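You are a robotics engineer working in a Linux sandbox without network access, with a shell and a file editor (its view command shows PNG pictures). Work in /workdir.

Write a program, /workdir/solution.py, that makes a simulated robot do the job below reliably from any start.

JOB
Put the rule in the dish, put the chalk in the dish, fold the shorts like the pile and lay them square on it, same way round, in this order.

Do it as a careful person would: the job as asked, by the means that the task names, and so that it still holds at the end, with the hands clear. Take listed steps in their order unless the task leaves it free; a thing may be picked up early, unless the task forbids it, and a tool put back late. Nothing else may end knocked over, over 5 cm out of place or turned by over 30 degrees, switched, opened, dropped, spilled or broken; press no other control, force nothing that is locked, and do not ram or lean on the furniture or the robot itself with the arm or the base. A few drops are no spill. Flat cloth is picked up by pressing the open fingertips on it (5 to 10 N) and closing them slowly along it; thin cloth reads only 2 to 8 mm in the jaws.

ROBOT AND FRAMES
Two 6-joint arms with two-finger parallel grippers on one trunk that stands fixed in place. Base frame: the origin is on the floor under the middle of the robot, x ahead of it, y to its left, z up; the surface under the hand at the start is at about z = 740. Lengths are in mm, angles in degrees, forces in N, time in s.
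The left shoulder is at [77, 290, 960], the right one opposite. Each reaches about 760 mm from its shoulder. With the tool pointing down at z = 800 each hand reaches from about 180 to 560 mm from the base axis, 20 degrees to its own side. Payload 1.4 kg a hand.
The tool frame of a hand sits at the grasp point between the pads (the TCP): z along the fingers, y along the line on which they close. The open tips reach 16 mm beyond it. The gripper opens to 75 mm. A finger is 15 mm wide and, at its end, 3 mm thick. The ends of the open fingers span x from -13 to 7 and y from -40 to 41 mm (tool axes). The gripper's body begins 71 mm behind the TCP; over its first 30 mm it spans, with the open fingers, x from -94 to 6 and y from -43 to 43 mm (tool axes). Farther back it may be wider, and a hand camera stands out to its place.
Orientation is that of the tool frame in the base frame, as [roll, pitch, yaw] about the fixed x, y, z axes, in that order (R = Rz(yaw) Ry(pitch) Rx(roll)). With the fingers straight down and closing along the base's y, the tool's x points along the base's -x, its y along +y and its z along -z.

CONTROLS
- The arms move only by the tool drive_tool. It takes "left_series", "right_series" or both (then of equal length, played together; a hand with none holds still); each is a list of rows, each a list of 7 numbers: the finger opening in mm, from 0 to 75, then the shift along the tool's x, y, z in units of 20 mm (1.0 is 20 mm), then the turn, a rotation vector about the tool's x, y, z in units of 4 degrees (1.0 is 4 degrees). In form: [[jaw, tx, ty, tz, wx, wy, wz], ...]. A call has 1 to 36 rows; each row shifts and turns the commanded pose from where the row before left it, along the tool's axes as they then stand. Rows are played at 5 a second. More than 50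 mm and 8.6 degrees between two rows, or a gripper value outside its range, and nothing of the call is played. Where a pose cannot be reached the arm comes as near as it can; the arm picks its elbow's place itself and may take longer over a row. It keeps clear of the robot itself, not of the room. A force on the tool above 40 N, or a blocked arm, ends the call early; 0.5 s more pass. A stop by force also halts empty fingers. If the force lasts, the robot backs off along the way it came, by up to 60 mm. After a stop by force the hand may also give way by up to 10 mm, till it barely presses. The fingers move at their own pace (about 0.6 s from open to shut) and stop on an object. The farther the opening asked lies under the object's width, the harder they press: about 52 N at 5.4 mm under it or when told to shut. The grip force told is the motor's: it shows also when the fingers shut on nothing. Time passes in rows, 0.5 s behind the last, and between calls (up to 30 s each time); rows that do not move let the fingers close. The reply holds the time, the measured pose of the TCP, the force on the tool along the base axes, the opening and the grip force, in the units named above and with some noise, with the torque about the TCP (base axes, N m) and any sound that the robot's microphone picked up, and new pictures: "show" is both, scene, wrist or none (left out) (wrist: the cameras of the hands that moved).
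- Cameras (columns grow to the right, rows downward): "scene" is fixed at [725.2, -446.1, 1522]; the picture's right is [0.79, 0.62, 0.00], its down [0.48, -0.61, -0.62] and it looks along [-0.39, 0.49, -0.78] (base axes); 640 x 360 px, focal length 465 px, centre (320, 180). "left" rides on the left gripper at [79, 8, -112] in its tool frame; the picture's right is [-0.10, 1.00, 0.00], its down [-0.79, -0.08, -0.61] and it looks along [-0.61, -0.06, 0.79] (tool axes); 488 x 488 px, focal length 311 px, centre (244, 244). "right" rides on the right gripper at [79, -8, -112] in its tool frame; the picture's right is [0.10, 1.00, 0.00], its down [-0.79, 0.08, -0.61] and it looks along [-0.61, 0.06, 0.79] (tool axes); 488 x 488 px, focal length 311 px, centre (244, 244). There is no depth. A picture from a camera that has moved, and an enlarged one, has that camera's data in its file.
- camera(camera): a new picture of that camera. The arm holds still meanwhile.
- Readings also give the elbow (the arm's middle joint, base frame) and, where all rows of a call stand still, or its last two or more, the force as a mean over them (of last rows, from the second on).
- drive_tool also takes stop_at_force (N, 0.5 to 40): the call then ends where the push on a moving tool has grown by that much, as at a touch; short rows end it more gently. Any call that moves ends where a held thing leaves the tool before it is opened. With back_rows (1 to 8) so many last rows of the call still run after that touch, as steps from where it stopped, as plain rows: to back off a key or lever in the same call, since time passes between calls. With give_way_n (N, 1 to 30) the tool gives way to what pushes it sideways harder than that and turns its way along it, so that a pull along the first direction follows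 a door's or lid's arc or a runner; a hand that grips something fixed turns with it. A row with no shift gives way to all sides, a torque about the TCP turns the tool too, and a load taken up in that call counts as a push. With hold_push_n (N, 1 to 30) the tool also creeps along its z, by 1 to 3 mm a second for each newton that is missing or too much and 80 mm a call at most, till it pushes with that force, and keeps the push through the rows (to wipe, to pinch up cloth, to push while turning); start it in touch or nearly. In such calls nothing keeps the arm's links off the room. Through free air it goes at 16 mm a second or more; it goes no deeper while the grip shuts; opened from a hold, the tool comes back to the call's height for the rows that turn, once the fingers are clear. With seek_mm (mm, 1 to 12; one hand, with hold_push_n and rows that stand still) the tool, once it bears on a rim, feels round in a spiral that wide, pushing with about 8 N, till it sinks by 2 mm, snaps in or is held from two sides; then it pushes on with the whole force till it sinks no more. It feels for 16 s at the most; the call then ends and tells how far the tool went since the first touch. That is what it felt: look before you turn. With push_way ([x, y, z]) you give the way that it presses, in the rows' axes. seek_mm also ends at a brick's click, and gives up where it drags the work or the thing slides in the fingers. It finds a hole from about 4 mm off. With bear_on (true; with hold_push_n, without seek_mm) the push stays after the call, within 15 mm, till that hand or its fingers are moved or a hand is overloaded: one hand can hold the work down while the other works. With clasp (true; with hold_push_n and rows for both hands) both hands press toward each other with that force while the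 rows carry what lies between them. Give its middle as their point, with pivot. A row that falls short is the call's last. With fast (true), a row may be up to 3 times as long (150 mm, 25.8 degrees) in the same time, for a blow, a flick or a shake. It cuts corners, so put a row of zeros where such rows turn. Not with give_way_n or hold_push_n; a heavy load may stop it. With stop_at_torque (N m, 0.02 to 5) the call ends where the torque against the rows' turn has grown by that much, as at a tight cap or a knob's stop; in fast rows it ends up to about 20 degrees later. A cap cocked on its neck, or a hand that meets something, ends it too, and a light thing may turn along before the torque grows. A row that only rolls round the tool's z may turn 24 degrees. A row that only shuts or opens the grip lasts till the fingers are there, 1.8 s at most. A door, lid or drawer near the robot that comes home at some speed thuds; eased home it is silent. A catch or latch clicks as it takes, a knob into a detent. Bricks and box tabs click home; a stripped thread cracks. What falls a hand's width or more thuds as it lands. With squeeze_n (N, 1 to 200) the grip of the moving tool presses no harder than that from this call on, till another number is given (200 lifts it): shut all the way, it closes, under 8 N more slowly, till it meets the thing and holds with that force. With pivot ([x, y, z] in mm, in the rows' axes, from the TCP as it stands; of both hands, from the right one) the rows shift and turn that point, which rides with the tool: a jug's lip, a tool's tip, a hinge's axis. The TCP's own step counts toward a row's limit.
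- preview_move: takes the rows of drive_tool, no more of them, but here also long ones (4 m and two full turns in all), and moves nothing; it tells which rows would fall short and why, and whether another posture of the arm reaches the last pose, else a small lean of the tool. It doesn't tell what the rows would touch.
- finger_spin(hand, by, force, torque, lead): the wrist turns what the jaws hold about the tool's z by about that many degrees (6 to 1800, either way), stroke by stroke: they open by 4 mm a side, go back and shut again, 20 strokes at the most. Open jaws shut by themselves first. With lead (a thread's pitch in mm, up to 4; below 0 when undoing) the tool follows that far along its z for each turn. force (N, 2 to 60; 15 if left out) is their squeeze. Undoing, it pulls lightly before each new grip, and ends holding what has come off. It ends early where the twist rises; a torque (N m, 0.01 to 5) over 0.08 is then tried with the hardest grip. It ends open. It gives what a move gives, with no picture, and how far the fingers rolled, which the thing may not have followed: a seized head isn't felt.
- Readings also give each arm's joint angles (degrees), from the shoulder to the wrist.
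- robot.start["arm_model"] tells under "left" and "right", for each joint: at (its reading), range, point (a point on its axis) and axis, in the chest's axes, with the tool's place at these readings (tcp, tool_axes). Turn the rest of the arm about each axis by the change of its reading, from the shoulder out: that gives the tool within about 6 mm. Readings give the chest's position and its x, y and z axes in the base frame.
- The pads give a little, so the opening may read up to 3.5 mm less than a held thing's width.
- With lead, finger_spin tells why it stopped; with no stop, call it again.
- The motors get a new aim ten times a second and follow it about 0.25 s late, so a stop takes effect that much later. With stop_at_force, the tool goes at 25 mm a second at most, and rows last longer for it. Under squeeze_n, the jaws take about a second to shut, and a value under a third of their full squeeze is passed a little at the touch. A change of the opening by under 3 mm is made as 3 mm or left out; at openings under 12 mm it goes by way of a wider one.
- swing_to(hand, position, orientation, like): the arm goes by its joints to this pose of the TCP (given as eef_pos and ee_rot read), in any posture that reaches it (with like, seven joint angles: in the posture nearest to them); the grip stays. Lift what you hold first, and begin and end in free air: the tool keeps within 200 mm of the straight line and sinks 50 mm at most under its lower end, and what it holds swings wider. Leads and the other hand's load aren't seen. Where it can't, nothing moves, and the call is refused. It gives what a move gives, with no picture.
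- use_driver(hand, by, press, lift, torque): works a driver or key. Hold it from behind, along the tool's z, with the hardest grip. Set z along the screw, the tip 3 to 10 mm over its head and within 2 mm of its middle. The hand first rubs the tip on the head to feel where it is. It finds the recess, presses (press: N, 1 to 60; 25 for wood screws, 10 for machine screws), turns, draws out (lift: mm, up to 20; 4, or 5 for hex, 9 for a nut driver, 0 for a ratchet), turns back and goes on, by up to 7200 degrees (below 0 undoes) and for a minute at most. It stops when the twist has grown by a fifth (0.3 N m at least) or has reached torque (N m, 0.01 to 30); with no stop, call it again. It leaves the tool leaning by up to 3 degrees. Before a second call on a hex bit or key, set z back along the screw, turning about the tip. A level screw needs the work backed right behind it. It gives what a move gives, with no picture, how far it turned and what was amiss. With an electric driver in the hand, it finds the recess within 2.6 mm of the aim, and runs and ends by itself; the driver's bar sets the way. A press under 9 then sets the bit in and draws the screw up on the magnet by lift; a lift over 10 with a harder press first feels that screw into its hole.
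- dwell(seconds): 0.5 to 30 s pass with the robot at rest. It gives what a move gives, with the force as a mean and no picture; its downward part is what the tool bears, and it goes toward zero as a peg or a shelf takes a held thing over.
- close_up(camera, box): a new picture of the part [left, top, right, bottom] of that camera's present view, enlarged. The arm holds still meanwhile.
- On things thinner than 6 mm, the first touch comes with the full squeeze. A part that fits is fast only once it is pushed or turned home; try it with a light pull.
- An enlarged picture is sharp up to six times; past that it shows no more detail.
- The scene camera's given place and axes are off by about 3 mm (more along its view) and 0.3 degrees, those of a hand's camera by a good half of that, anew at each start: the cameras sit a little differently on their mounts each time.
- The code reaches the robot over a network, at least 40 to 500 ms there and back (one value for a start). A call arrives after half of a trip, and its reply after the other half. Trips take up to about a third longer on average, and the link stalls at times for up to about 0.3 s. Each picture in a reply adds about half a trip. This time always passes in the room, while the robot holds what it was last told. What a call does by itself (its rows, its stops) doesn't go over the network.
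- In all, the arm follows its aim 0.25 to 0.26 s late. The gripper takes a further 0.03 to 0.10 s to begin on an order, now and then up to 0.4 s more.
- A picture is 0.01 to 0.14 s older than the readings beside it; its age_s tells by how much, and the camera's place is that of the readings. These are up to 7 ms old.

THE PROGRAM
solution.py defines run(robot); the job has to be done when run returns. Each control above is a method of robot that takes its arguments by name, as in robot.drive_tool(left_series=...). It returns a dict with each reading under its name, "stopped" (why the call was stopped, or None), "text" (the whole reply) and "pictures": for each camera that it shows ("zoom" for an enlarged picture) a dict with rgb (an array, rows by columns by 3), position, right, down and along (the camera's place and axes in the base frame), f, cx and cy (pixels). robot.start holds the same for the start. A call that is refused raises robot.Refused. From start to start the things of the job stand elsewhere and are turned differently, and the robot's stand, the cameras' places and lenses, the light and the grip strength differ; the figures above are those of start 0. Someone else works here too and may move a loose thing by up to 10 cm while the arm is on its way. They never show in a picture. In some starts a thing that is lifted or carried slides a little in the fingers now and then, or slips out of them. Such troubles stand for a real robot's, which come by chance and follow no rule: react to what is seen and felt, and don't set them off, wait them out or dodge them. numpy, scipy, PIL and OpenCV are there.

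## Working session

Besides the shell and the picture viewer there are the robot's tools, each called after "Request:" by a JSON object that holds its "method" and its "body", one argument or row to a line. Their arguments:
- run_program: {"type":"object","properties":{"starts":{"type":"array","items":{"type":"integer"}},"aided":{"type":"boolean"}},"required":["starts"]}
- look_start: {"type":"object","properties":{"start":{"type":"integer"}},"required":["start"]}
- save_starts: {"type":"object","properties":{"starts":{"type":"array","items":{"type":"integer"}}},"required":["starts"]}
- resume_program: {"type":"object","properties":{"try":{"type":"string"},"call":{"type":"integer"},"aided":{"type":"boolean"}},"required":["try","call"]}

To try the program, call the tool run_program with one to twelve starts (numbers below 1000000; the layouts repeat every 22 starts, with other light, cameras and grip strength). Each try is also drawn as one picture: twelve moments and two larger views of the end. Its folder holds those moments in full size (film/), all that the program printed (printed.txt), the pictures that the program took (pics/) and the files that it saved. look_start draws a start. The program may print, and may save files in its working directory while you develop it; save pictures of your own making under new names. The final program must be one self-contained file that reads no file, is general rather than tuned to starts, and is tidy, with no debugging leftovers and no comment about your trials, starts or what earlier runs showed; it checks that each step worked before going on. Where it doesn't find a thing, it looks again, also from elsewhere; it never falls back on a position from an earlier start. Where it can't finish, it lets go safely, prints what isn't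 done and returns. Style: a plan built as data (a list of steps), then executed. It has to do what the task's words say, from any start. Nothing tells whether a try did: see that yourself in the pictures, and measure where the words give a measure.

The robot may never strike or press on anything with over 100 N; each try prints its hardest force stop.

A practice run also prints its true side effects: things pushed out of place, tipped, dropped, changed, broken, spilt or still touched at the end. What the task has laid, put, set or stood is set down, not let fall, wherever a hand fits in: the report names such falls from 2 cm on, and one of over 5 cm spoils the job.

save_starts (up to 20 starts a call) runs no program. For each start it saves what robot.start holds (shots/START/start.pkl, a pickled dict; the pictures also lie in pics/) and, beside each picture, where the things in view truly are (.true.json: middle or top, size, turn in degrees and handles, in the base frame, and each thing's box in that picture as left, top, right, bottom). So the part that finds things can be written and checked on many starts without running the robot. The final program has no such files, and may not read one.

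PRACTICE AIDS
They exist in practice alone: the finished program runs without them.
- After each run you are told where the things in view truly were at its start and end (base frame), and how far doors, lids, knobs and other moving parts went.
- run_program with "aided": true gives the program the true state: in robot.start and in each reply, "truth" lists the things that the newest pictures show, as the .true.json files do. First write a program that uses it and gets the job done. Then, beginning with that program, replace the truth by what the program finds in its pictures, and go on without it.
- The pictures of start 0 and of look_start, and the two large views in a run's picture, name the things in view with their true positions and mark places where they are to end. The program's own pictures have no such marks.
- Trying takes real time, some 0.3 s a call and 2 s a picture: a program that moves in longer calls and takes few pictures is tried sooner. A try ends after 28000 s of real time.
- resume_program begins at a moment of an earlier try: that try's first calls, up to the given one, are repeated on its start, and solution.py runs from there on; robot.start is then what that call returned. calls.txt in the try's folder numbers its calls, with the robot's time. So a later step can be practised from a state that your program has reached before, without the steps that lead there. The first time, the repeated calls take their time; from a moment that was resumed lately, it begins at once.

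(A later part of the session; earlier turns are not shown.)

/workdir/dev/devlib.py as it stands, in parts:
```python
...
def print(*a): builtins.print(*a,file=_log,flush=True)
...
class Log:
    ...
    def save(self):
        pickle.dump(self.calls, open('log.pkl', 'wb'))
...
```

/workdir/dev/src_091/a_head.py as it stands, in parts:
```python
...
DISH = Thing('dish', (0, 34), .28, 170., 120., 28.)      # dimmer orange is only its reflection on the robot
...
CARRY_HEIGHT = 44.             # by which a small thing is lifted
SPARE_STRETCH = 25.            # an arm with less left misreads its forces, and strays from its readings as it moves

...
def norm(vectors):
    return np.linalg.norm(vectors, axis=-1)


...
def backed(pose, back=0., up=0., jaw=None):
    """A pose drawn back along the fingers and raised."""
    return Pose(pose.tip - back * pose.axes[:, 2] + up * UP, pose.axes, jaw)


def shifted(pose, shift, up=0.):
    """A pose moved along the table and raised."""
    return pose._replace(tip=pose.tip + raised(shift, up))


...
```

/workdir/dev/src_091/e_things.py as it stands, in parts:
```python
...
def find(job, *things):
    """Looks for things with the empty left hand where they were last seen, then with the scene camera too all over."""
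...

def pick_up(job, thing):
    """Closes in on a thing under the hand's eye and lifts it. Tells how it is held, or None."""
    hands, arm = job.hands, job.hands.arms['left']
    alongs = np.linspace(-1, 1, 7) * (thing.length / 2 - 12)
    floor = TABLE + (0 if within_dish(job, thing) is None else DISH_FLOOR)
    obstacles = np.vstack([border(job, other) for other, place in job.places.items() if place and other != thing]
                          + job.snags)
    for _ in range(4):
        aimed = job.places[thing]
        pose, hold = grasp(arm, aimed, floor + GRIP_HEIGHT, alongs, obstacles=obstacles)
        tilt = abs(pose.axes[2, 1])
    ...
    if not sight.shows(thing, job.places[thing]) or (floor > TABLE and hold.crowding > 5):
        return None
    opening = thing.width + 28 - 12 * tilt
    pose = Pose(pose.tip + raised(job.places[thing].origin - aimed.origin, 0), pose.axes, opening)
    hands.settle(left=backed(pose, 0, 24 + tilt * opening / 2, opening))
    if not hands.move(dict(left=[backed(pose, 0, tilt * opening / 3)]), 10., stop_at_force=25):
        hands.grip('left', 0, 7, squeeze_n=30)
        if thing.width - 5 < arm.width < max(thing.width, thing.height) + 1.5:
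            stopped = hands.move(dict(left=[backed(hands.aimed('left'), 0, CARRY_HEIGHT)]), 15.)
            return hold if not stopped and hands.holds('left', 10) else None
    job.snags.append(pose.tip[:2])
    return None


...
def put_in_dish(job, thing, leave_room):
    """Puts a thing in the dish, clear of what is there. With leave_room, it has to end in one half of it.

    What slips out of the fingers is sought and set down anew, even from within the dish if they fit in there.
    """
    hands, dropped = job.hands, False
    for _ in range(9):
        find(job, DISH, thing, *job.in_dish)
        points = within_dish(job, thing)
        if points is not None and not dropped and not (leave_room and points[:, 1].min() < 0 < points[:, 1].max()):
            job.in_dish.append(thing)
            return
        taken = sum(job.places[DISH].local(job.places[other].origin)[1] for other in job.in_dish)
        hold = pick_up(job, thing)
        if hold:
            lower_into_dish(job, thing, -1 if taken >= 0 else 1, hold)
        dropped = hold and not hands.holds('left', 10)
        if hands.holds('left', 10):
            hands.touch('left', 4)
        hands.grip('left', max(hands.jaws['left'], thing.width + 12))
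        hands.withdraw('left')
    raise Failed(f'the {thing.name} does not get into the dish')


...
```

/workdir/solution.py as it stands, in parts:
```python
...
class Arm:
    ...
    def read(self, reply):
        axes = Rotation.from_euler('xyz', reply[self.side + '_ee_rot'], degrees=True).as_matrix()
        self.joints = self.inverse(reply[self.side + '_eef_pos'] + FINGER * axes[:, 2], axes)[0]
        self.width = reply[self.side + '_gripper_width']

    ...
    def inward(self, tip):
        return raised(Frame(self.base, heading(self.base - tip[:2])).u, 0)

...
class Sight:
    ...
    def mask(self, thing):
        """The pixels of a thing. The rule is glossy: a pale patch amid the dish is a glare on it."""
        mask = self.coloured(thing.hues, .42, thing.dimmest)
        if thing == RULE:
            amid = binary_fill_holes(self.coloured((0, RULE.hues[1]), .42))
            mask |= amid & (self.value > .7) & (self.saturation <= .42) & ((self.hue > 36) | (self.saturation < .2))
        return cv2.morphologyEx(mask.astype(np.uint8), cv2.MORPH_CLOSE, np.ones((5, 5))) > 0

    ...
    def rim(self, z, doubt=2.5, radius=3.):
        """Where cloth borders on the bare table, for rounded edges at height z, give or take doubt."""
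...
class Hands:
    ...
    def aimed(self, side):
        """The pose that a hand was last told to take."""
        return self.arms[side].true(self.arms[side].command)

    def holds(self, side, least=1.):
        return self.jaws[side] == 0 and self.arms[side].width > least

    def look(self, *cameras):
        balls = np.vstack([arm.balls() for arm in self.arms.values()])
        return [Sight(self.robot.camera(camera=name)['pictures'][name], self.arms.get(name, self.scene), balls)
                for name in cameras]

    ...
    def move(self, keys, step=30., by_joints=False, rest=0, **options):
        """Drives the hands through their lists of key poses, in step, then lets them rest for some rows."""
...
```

View /workdir/view/s.png

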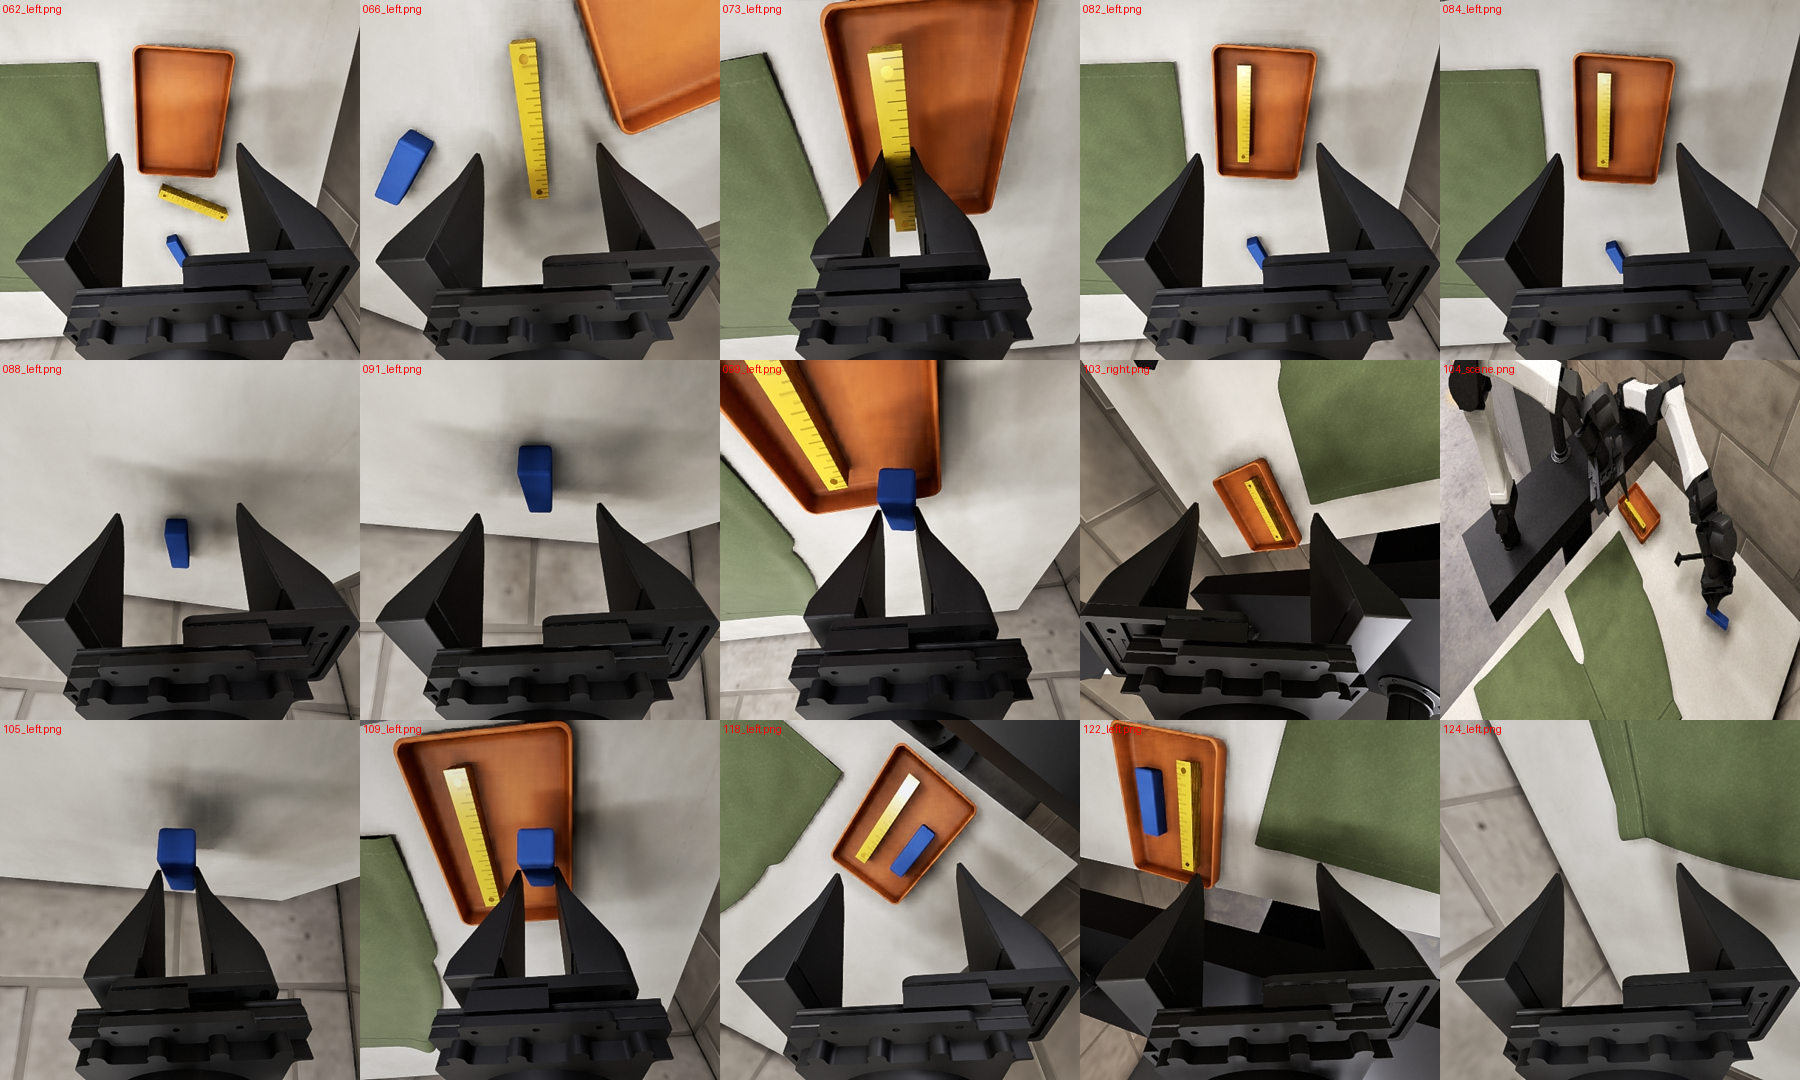

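```bash
cd /workdir && cat > dev/e52.py <<'EOF'
import pickle,json
def run(robot):
    def tru(r):
        T=r['truth']; T=T if isinstance(T,list) else list(T.values())
        return [(t.get('name'),t.get('centre') or t.get('middle'),t.get('yaw'),t.get('tilt')) for t in T if t.get('name') in ('chalk','dish')]
    def say(r): print(r['clock'],r['left_eef_pos'],r['left_ee_rot'],r['left_ft_force'],r['left_joint angles'],r['left_gripper_width'],r['stopped'],tru(r) if r.get('truth') else '')
    say(robot.start)
    for _ in range(3): print(tru(robot.camera(camera='scene')))
EOF
cat src/*.py dev/e52.py > solution.py; cat runs/091_start544/pics/099_left.json; echo; cat runs/091_start544/pics/105_left.json; echo; cat runs/091_start544/pics/088_left.json; echo; cat runs/091_start544/pics/091_left.json
```

```text
{"position": [218.9, 223.7, 900.9], "right": [0.2123, 0.9772, -0.0088], "down": [0.5239, -0.1062, 0.8451], "along": [0.8249, -0.1841, -0.5345], "f": 310.6, "cx": 244.0, "cy": 244.0, "age_s": 0.082}
{"position": [540.1, 128.6, 839.8], "right": [-0.2084, 0.973, -0.0993], "down": [0.189, 0.1397, 0.972], "along": [0.9596, 0.1839, -0.213], "f": 310.6, "cx": 244.0, "cy": 244.0, "age_s": 0.095}
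{"position": [477.6, 125.5, 883.5], "right": [-0.2272, 0.9662, -0.1217], "down": [0.5083, 0.2242, 0.8315], "along": [0.8307, 0.127, -0.542], "f": 310.6, "cx": 244.0, "cy": 244.0, "age_s": 0.088}
{"position": [530.2, 127.5, 833.3], "right": [-0.224, 0.9697, -0.0974], "down": [0.1948, 0.1425, 0.9704], "along": [0.9549, 0.1984, -0.2208], "f": 310.6, "cx": 244.0, "cy": 244.0, "age_s": 0.104}
```

Request:
{"method": "resume_program", "body": {
  "try": "runs/091_start544",
  "call": 78,
  "aided": true
}}

```text
start 544: the program ran to its end; ended at 144 s after 3 calls; force stops 0; side effects: crew chalk is still touched; picture: runs/092_start544/film.png
truly, at the start (base frame, mm): rule middle [488.0, 181.0, 751.0], turned 59.0 degrees; crew dish top [339.0, 175.0, 744.0], turned -100.0 degrees; chalk middle [604.0, 141.0, 751.0], turned 16.0 degrees; work shorts middle [468.0, -260.0, 743.0], its own corners (two of the hem, then the upper outer ends) [[259.0, 77.0, 746.0], [203.0, -555.0, 746.0], [691.0, -479.0, 747.0], [725.0, -87.0, 751.0]], the middle of its top edge [709.0, -281.0, 742.0], 100% lying open; dish middle [339.0, 175.0, 754.0], turned -100.0 degrees
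truly, at the end (base frame, mm): rule middle [333.0, 153.0, 755.0], turned -9.0 degrees; crew dish top [339.0, 175.0, 744.0], turned -100.0 degrees; chalk middle [687.0, 157.0, 765.0], turned 12.0 degrees; work shorts middle [468.0, -260.0, 743.0], its own corners (two of the hem, then the upper outer ends) [[259.0, 77.0, 746.0], [203.0, -555.0, 746.0], [691.0, -479.0, 747.0], [725.0, -87.0, 751.0]], the middle of its top edge [709.0, -281.0, 742.0], 100% lying open; dish middle [339.0, 175.0, 754.0], turned -100.0 degrees; folded shorts middle [456.0, -772.0, 764.0], turned -96.0 degrees; folded shorts middle [438.0, -764.0, 748.0], turned -99.0 degrees
143.2 [670.5, 154.4, 799.8] [-168.1, 38.8, -155.3] [4.9, -1.3, -2.3] [15.0, 66.1, 0.0, 50.3, 25.4, 103.5, 30.8] 21.1 None [('chalk', [689.0, 156.0, 765.0], 12.0, 23), ('dish', [339.0, 175.0, 754.0], -100.0, 0)]
[('chalk', [688.0, 156.0, 765.0], 12.0, 24), ('dish', [339.0, 175.0, 754.0], -100.0, 0)]
[('chalk', [687.0, 157.0, 765.0], 12.0, 24), ('dish', [339.0, 175.0, 754.0], -100.0, 0)]
[('chalk', [687.0, 157.0, 765.0], 12.0, 24), ('dish', [339.0, 175.0, 754.0], -100.0, 0)]
```

```bash
cd /workdir && cat > dev/e53.py <<'EOF'
import pickle,json
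def run(robot):
    def tru(r):
        T=r['truth']; T=T if isinstance(T,list) else list(T.values())
        return [(t.get('name'),t.get('centre') or t.get('middle'),t.get('yaw'),t.get('tilt')) for t in T if t.get('name') in ('chalk','dish')]
    def say(r): print(r['clock'],r['left_eef_pos'],r['left_ee_rot'],r['left_ft_force'],r['left_joint angles'],r['left_gripper_width'],r['stopped'],tru(r) if r.get('truth') else '')
    say(robot.start)
    print(tru(robot.camera(camera='scene'))); robot.camera(camera='left')
    r=robot.drive_tool(left_series=[[0]*7]*7,squeeze_n=30,show='both'); say(r)
    R=Rotation.from_euler('xyz',r['left_ee_rot'],degrees=True).as_matrix()
    up=R.T@[0,0,44/3/20]
    r=robot.drive_tool(left_series=[[0,*up,0,0,0]]*3,show='both'); say(r)
    r=robot.drive_tool(left_series=[[0]*7]*5,show='both'); say(r)
    r=robot.drive_tool(left_series=[[0,*up,0,0,0]]*3,show='both'); say(r)
EOF
cat src/*.py dev/e53.py > solution.py
```

```text
(no output)
```

Request:
{"method": "resume_program", "body": {
  "try": "runs/091_start544",
  "call": 76,
  "aided": true
}}

```text
start 544: the program ran to its end; ended at 146 s after 6 calls; force stops 0; side effects: none; picture: runs/093_start544/film.png
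truly, at the start (base frame, mm): rule middle [488.0, 181.0, 751.0], turned 59.0 degrees; crew dish top [339.0, 175.0, 744.0], turned -100.0 degrees; chalk middle [604.0, 141.0, 751.0], turned 16.0 degrees; work shorts middle [468.0, -260.0, 743.0], its own corners (two of the hem, then the upper outer ends) [[259.0, 77.0, 746.0], [203.0, -555.0, 746.0], [691.0, -479.0, 747.0], [725.0, -87.0, 751.0]], the middle of its top edge [709.0, -281.0, 742.0], 100% lying open; dish middle [339.0, 175.0, 754.0], turned -100.0 degrees
truly, at the end (base frame, mm): rule middle [333.0, 153.0, 755.0], turned -9.0 degrees; crew dish top [339.0, 175.0, 744.0], turned -100.0 degrees; chalk middle [688.0, 155.0, 751.0], turned 12.0 degrees; work shorts middle [468.0, -260.0, 743.0], its own corners (two of the hem, then the upper outer ends) [[259.0, 77.0, 746.0], [203.0, -555.0, 746.0], [691.0, -479.0, 747.0], [725.0, -87.0, 751.0]], the middle of its top edge [709.0, -281.0, 742.0], 100% lying open; folded shorts middle [456.0, -772.0, 764.0], turned -96.0 degrees; dish middle [339.0, 175.0, 754.0], turned -100.0 degrees; folded shorts middle [438.0, -764.0, 748.0], turned -99.0 degrees
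138.4 [668.4, 154.9, 760.8] [-168.6, 38.3, -155.4] [-8.3, 2.2, 2.3] [15.0, 69.6, 0.0, 52.1, 20.6, 103.6, 30.9] 49.9 None [('chalk', [693.0, 156.0, 751.0], 15.0, 0), ('dish', [339.0, 175.0, 754.0], -100.0, 0)]
[('chalk', [693.0, 156.0, 751.0], 15.0, 0), ('dish', [339.0, 175.0, 754.0], -100.0, 0)]
142.1 [671.7, 154.8, 762.6] [-168.2, 38.9, -155.3] [-8.4, 2.3, 1.8] [14.9, 69.8, 0.0, 51.6, 20.2, 103.6, 30.7] 21.4 None [('chalk', [694.0, 158.0, 752.0], 16.0, 6), ('dish', [339.0, 175.0, 754.0], -100.0, 0)]
143.5 [670.4, 155.2, 800.2] [-168.3, 38.8, -155.3] [4.5, -0.4, -1.9] [14.9, 66.1, 0.0, 50.1, 25.6, 103.5, 30.7] 22.6 None [('chalk', [686.0, 154.0, 755.0], 12.0, 6), ('dish', [339.0, 175.0, 754.0], -100.0, 0)]
144.8 [670.1, 154.2, 801.7] [-168.3, 38.7, -155.4] [-5.9, 2.8, 0.1] [15.0, 65.9, 0.0, 50.0, 25.8, 103.5, 30.7] 0.0 stopped in row 1 (left hand): the held thing left the tool; the commanded pose is now the measured one [('chalk', [688.0, 155.0, 751.0], 12.0, 0), ('dish', [339.0, 175.0, 754.0], -100.0, 0)]
146.2 [671.0, 154.7, 840.3] [-168.5, 38.6, -155.5] [-1.1, 1.1, -3.5] [14.9, 64.3, 0.0, 44.3, 33.3, 103.5, 30.7] 0.0 None [('chalk', [688.0, 155.0, 751.0], 12.0, 0), ('dish', [339.0, 175.0, 754.0], -100.0, 0)]
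```

```bash
cd /workdir && python3 - <<'EOF'
from PIL import Image,ImageDraw
import glob,os
fs=sorted(glob.glob('runs/093_start544/pics/*_left.png'))[:3]+['runs/091_start544/pics/105_left.png']
gs=sorted(glob.glob('runs/093_start544/pics/*_scene.png'))[:3]+['runs/091_start544/pics/104_scene.png']
W=Image.new('RGB',(4*440,880))
for i,f in enumerate(fs):
    im=Image.open(f).convert('RGB').crop((160,110,320,270)).resize((440,440),Image.LANCZOS); ImageDraw.Draw(im).text((3,3),f[5:],fill=(255,0,0)); W.paste(im,(i*440,0))
for i,f in enumerate(gs):
    im=Image.open(f).convert('RGB').crop((440,200,560,320)).resize((440,440),Image.LANCZOS); ImageDraw.Draw(im).text((3,3),f[5:],fill=(255,0,0)); W.paste(im,(i*440,440))
W.save('view/s.png')
EOF
```

```text
(no output)
```

View /workdir/view/s.png

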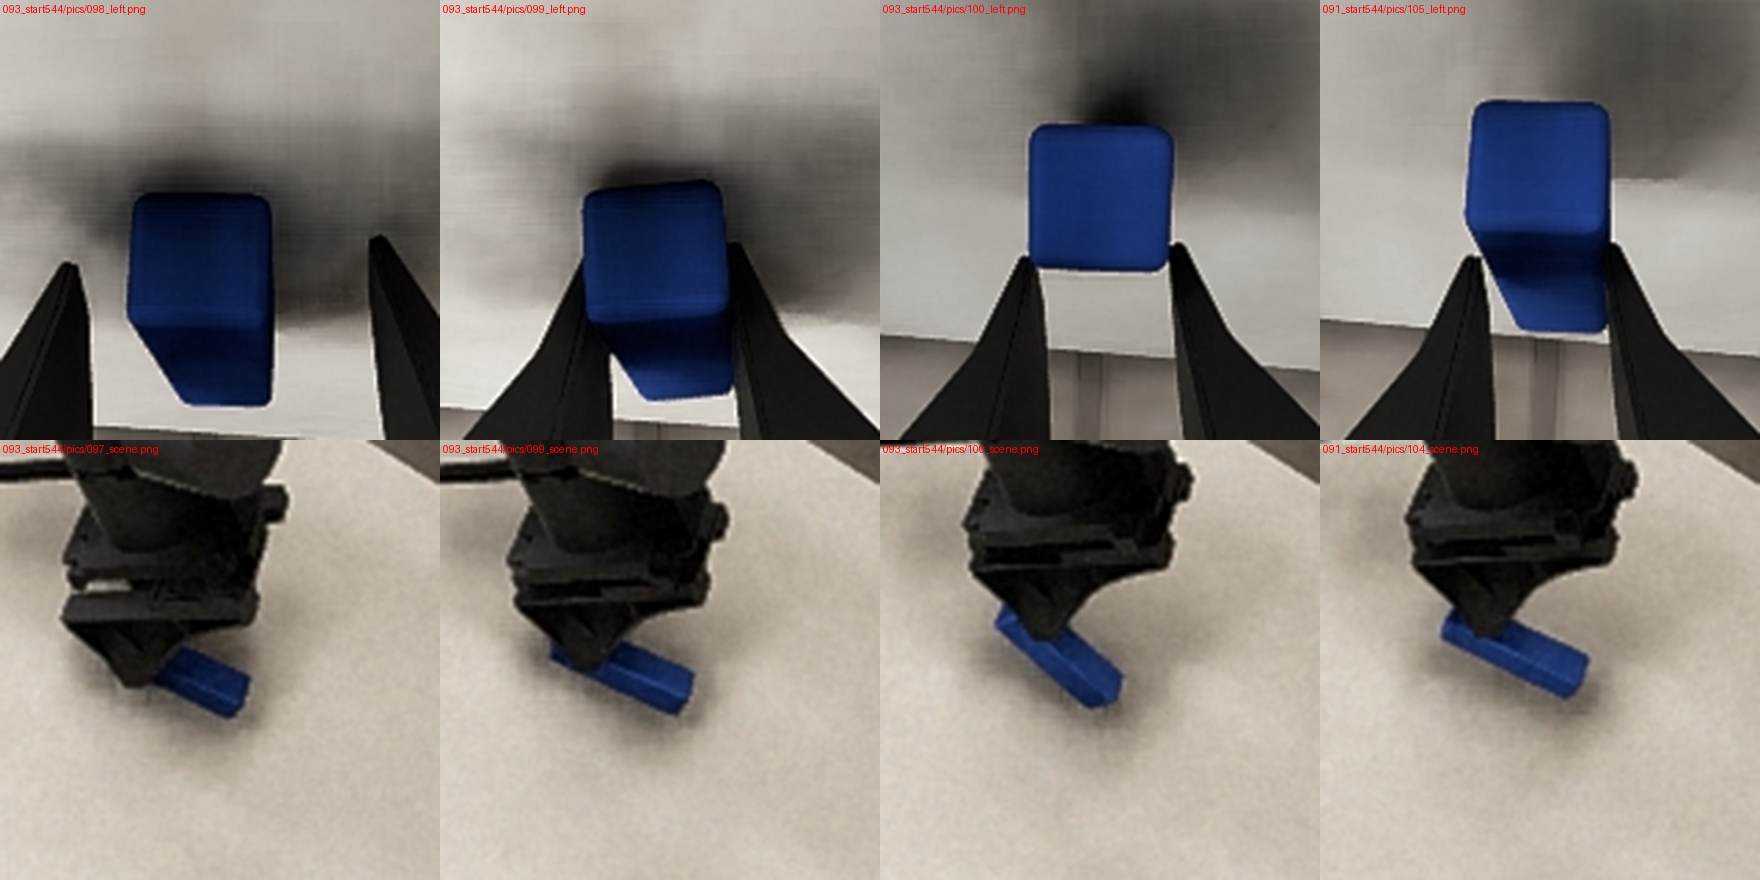

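```bash
cd /workdir && sed -n 1,150p src/c_vision.py
```

```text
# ---------------------------------------------------------------- pictures

Rim = namedtuple('Rim', 'points normals slopes blur')


class FixedCamera:
    """The scene camera: its error is a small shift and turn."""

    spread = np.r_[[3.] * 3, np.radians([.3] * 3)]
    jitter = spread / 100

    def __init__(self):
        self.error, self.tints = np.zeros(6), []

    def camera_chain(self, place):
        return free_screws(place), np.zeros(6)


def whitened(rgb, tints):
    """A picture scaled so that the table is white. tints gathers what a camera's pictures tell of its colour cast."""
    image = cv2.GaussianBlur(rgb.astype(np.float32), (0, 0), .9)
    pale, blown = image.min(-1), image > 248
    sound = pale * (cv2.dilate(rgb.max(-1), np.ones((5, 5))) < 252)
    table = image[sound >= max(np.percentile(sound, 94), .67 * np.percentile(pale, 97))]
    if len(table) > 300:
        tints.append(np.median(table / table.mean(1, keepdims=True), axis=0))
    image /= np.median(tints or [[1, 1, 1]], axis=0)
    image = np.where(blown, image.max(-1, keepdims=True), image)      # a blown-out channel is the brightest one
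    return image / np.float32(np.percentile(image.min(-1), 97))


class Sight:
    """A picture, sorted into cloth, bare table and bright colours, with its camera's true place."""

    def __init__(self, picture, holder, balls):
        self.holder, self.slack = holder, np.zeros(6)
        self.focal, self.centre = picture['f'], np.array([picture['cx'], picture['cy']])
        self.read_place = np.array(picture['position'])
        self.read_axes = np.c_[picture['right'], picture['down'], picture['along']]
        screws, self.sag = holder.camera_chain(self.read_place)
        self.screws = np.r_[screws, free_screws(self.read_place)]
        self.correct()

        image = whitened(picture['rgb'], holder.tints)
        self.hue, self.saturation, self.value = cv2.split(cv2.cvtColor(image, cv2.COLOR_RGB2HSV))
        self.cloth = self.coloured(CLOTH_HUES, .16, .08) & (self.saturation < .7)
        robot = np.zeros(self.cloth.shape, np.uint8)
        for (right, down, depth), radius in zip((balls[:, :3] - self.read_place) @ self.read_axes, balls[:, 3]):
            if depth > radius:
                middle = self.centre + self.focal * np.array([right, down]) / depth
                cv2.circle(robot, middle.astype(int).tolist(), int(self.focal * radius / depth), 1, -1)
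        self.bare = (self.saturation < .2) & (self.value > .36) & ~self.coloured(CLOTH_HUES, .06) & (robot == 0)

    def correct(self):
        turn, shift, _ = chain(self.screws, np.r_[self.holder.error + self.sag, self.slack])
        self.place, self.axes = turn @ self.read_place + shift, turn @ self.read_axes

    def coloured(self, hues, saturation, value=.15):
        mask = (self.hue >= hues[0]) & (self.hue < hues[1]) & (self.saturation > saturation) & (self.value > value)
        return cv2.morphologyEx(mask.astype(np.uint8), cv2.MORPH_OPEN, np.ones((3, 3))) > 0

    def mask(self, thing):
        """The pixels of a thing. The rule is glossy: a pale patch amid the dish is a glare on it."""
        mask = self.coloured(thing.hues, .42, thing.dimmest)
        if thing == RULE:
            amid = binary_fill_holes(self.coloured((0, RULE.hues[1]), .42))
            mask |= amid & (self.value > .7) & (self.saturation <= .42) & ((self.hue > 36) | (self.saturation < .2))
        return cv2.morphologyEx(mask.astype(np.uint8), cv2.MORPH_CLOSE, np.ones((5, 5))) > 0

    def ground(self, pixels, z):
        """Where the rays through these pixels meet the level z."""
        rays = raised((pixels + .5 - self.centre) / self.focal, 1.) @ self.axes.T
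        return self.place[:2] + rays[..., :2] * (z - self.place[2]) / np.minimum(rays[..., 2:], -.01)

    def pixels(self, points):
        seen = (points - self.place) @ self.axes
        return self.centre - .5 + self.focal * seen[..., :2] / np.maximum(seen[..., 2:], 1.)

    @staticmethod
    def at(mask, pixels):
        column, row = np.moveaxis(np.round(pixels).astype(int), -1, 0)
        inside = (row >= 0) & (row < mask.shape[0]) & (column >= 0) & (column < mask.shape[1])
        return inside & mask[row * inside, column * inside]

    def rim(self, z, doubt=2.5, radius=3.):
        """Where cloth borders on the bare table, for rounded edges at height z, give or take doubt."""
        pixels, outward = [np.zeros((0, 2))], [np.zeros((0, 2))]
        for contour in cv2.findContours(self.cloth.astype(np.uint8), cv2.RETR_LIST, cv2.CHAIN_APPROX_NONE)[0]:
            if len(contour) > 60:
                line = gaussian_filter1d(contour[:, 0].astype(float), 2.5, axis=0, mode='wrap')
                normal = (np.roll(line, -2, 0) - np.roll(line, 2, 0))[:, ::-1] * [-1, 1]
                normal /= norm(normal)[:, None] + 1e-9
                clear = self.at(self.bare, line + 4 * normal) | self.at(self.bare, line + 7 * normal)
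                pixels.append((line + .5 * normal)[clear][::3])
                outward.append(normal[clear][::3])
        pixels, outward = np.vstack(pixels), np.vstack(outward)
        points = self.ground(pixels, z)
        normals = (self.ground(pixels + outward[:, ::-1] * [-1, 1], z) - points)[:, ::-1] * [-1, 1]
        normals /= norm(normals)[:, None] + 1e-9
        grain = ((self.ground(pixels + outward, z) - points) * normals).sum(1)
        normals *= np.sign(grain)[:, None]
        slopes = ((points - self.place[:2]) * normals).sum(1) / (self.place[2] - z)
        points = points - normals * (radius * (np.hypot(1, slopes) - 1))[:, None]
        blur = np.sqrt(1 + (.6 * grain) ** 2 + (doubt * slopes) ** 2)
        good = (np.abs(slopes) < 2.5) & (np.abs(grain) < 6)
        return Rim(points[good], normals[good], slopes[good], blur[good])

    def box(self, thing, z=TABLE):
        """The frame of a thing that stands at height z, if the picture shows all of it."""
        contours = cv2.findContours(self.mask(thing).astype(np.uint8), cv2.RETR_EXTERNAL, cv2.CHAIN_APPROX_SIMPLE)[0]
        parts = sorted(contours, key=cv2.contourArea, reverse=True)[:3]
        for contour in parts + [np.vstack(parts[:count]) for count in range(2, len(parts) + 1)]:
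            hull = cv2.convexHull(contour)[:, 0]
            low, high = (self.ground(hull, level).astype(np.float32) for level in (z, z + thing.height))
            area, shared = cv2.intersectConvexConvex(low, high)
            if area > 0:
                middle, (length, width), angle = cv2.minAreaRect(shared)
                if length < width:
                    length, width, angle = width, length, angle + 90
                frame = Frame(middle, wrap(angle, 180))
                if shared[:, 0, 0].min() < PLATE[0] - 10 and .75 * thing.length < length < thing.length:
                    frame, length = frame.moved(u=(length - thing.length) / 2), thing.length    # end under the plate
                if (-14 < length - thing.length < 10 and abs(width - thing.width) < 9
                        and (WORKSPACE[0] < middle).all() and (middle < WORKSPACE[1]).all()):
                    return frame
        return None

    def shows(self, thing, frame):
        """Whether the thing's colour is seen along much of the place where it is thought to lie."""
        line = frame.world(np.linspace([-thing.length / 2, 0], [thing.length / 2, 0], 20))
        return self.at(self.mask(thing), self.pixels(raised(line, TABLE + thing.height * .7))).mean() > .55

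    def agrees(self, thing, frame):
        """Whether the picture shows no bare table where the thing is thought to stand, and it nowhere else."""
        half = np.array([thing.length, thing.width]) / 2
        inner = frame.world(np.mgrid[-1:1:15j, -1:1:15j].reshape(2, -1).T * (half - 8))
        pixels = np.argwhere(self.mask(thing))[::7, ::-1]
        beyond = np.min([(np.abs(frame.local(self.ground(pixels, z))) - half).max(1)
                         for z in (TABLE, TABLE + thing.height / 2, TABLE + thing.height)], axis=0)
        bare = self.at(self.bare & ~self.mask(RULE), self.pixels(raised(inner, TABLE + thing.height)))
        return len(pixels) > 50 and ((beyond > 9) & (beyond < 120)).mean() < .02 and bare.mean() < .03


def pairs(rim, points, normals, gate):
    """For each point of a rim, the nearest given point that faces the same way, and whether it is near."""
    distance, nearest = cKDTree(np.c_[points, normals * gate * 1.5]).query(np.c_[rim.points, rim.normals * gate * 1.5])
    return nearest, distance < gate + 6


def calibrate(sights, within=None, gates=(50, 40, 30, 20, 12, 8, 5, 5)):
```

```bash
cd /workdir && python3 - <<'EOF'
s=open('src/e_things.py').read()
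s=s.replace('''def pick_up(job, thing):
    """Closes in on a thing under the hand's eye and lifts it. Tells how it is held, or None."""
''','''def lift(hands, thing, obstacles, fussy):
    """Lifts the gripped thing, and tells whether it is fit to be carried.

    One that shifts in the fingers may catch on the dish's rim. If fussy, it is only drawn toward
    where the hand can take it upright.
    """
    arm = hands.arms['left']
    gripped, pose = hands.look('left')[0].mask(thing), backed(hands.aimed('left'), 0, CARRY_HEIGHT)
    if hands.move(dict(left=[pose]), 15.) or not hands.holds('left', 10):
        return False
    lifted = hands.look('left')[0].mask(thing)
    if not fussy or (gripped & lifted).sum() >= .7 * (gripped | lifted).sum():
        return True
    by = min(norm(pose.tip[:2] - arm.base) - UPRIGHT_REACH, norm(obstacles - pose.tip[:2]).min() - thing.length)
    hands.move(dict(left=[shifted(pose, np.clip(by, 0, 90) * arm.inward(pose.tip)[:2])]), 15.)
    return False


def pick_up(job, thing, fussy):
    """Closes in on a thing under the hand's eye and lifts it. Tells how it is held, or None."""
''')
s=s.replace('''            stopped = hands.move(dict(left=[backed(hands.aimed('left'), 0, CARRY_HEIGHT)]), 15.)
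            return hold if not stopped and hands.holds('left', 10) else None
''','''            return hold if lift(hands, thing, obstacles, fussy) else None
''')
s=s.replace('''    for _ in range(9):
        find(job, DISH, thing, *job.in_dish)''','''    for attempt in range(9):
        find(job, DISH, thing, *job.in_dish)''')
s=s.replace("hold = pick_up(job, thing)","hold = pick_up(job, thing, fussy=attempt < 4)")
open('src/e_things.py','w').write(s)
s=open('src/a_head.py').read()
s=s.replace("SPARE_STRETCH =","UPRIGHT_REACH = 480.           # how far from its foot an arm takes a small thing with the fingers down\nSPARE_STRETCH =")
open('src/a_head.py','w').write(s)
EOF
cat > dev/e54.py <<'EOF'
PLAN=PLAN[:3]
_lift=lift
def lift(hands, thing, obstacles, fussy):
    got=[]; look=hands.look; cam=hands.robot.camera
    def look2(*c):
        s=look(*c); got.append(s[0].mask(thing)); return s
    hands.look=look2
    ok=_lift(hands,thing,obstacles,fussy); del hands.look
    T=cam(camera='left')['truth']; T=T if isinstance(T,list) else list(T.values())
    print(thing.name,ok,'iou %.2f'%((got[0]&got[-1]).sum()/max((got[0]|got[-1]).sum(),1)),[int(g.sum()) for g in got],'tip',hands.pose('left').tip.round(),
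          [(t.get('centre') or t.get('middle'),t.get('tilt')) for t in T if t.get('name')==thing.name])
    return ok
EOF
cat src/*.py dev/e54.py > solution.py; diff -r src dev/src_091
```

```text
diff -r src/a_head.py dev/src_091/a_head.py
46d45
< UPRIGHT_REACH = 480.           # how far from its foot an arm takes a small thing with the fingers down
diff -r src/e_things.py dev/src_091/e_things.py
114,132c114
< def lift(hands, thing, obstacles, fussy):
<     """Lifts the gripped thing, and tells whether it is fit to be carried.
< 
<     One that shifts in the fingers may catch on the dish's rim. If fussy, it is only drawn toward
<     where the hand can take it upright.
<     """
<     arm = hands.arms['left']
<     gripped, pose = hands.look('left')[0].mask(thing), backed(hands.aimed('left'), 0, CARRY_HEIGHT)
<     if hands.move(dict(left=[pose]), 15.) or not hands.holds('left', 10):
<         return False
<     lifted = hands.look('left')[0].mask(thing)
<     if not fussy or (gripped & lifted).sum() >= .7 * (gripped | lifted).sum():
<         return True
<     by = min(norm(pose.tip[:2] - arm.base) - UPRIGHT_REACH, norm(obstacles - pose.tip[:2]).min() - thing.length)
<     hands.move(dict(left=[shifted(pose, np.clip(by, 0, 90) * arm.inward(pose.tip)[:2])]), 15.)
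<     return False
< 
< 
< def pick_up(job, thing, fussy):
---
> def pick_up(job, thing):
157c139,140
<             return hold if lift(hands, thing, obstacles, fussy) else None
---
>             stopped = hands.move(dict(left=[backed(hands.aimed('left'), 0, CARRY_HEIGHT)]), 15.)
>             return hold if not stopped and hands.holds('left', 10) else None
201c184
<     for attempt in range(9):
---
>     for _ in range(9):
208c191
<         hold = pick_up(job, thing, fussy=attempt < 4)
---
>         hold = pick_up(job, thing)
```

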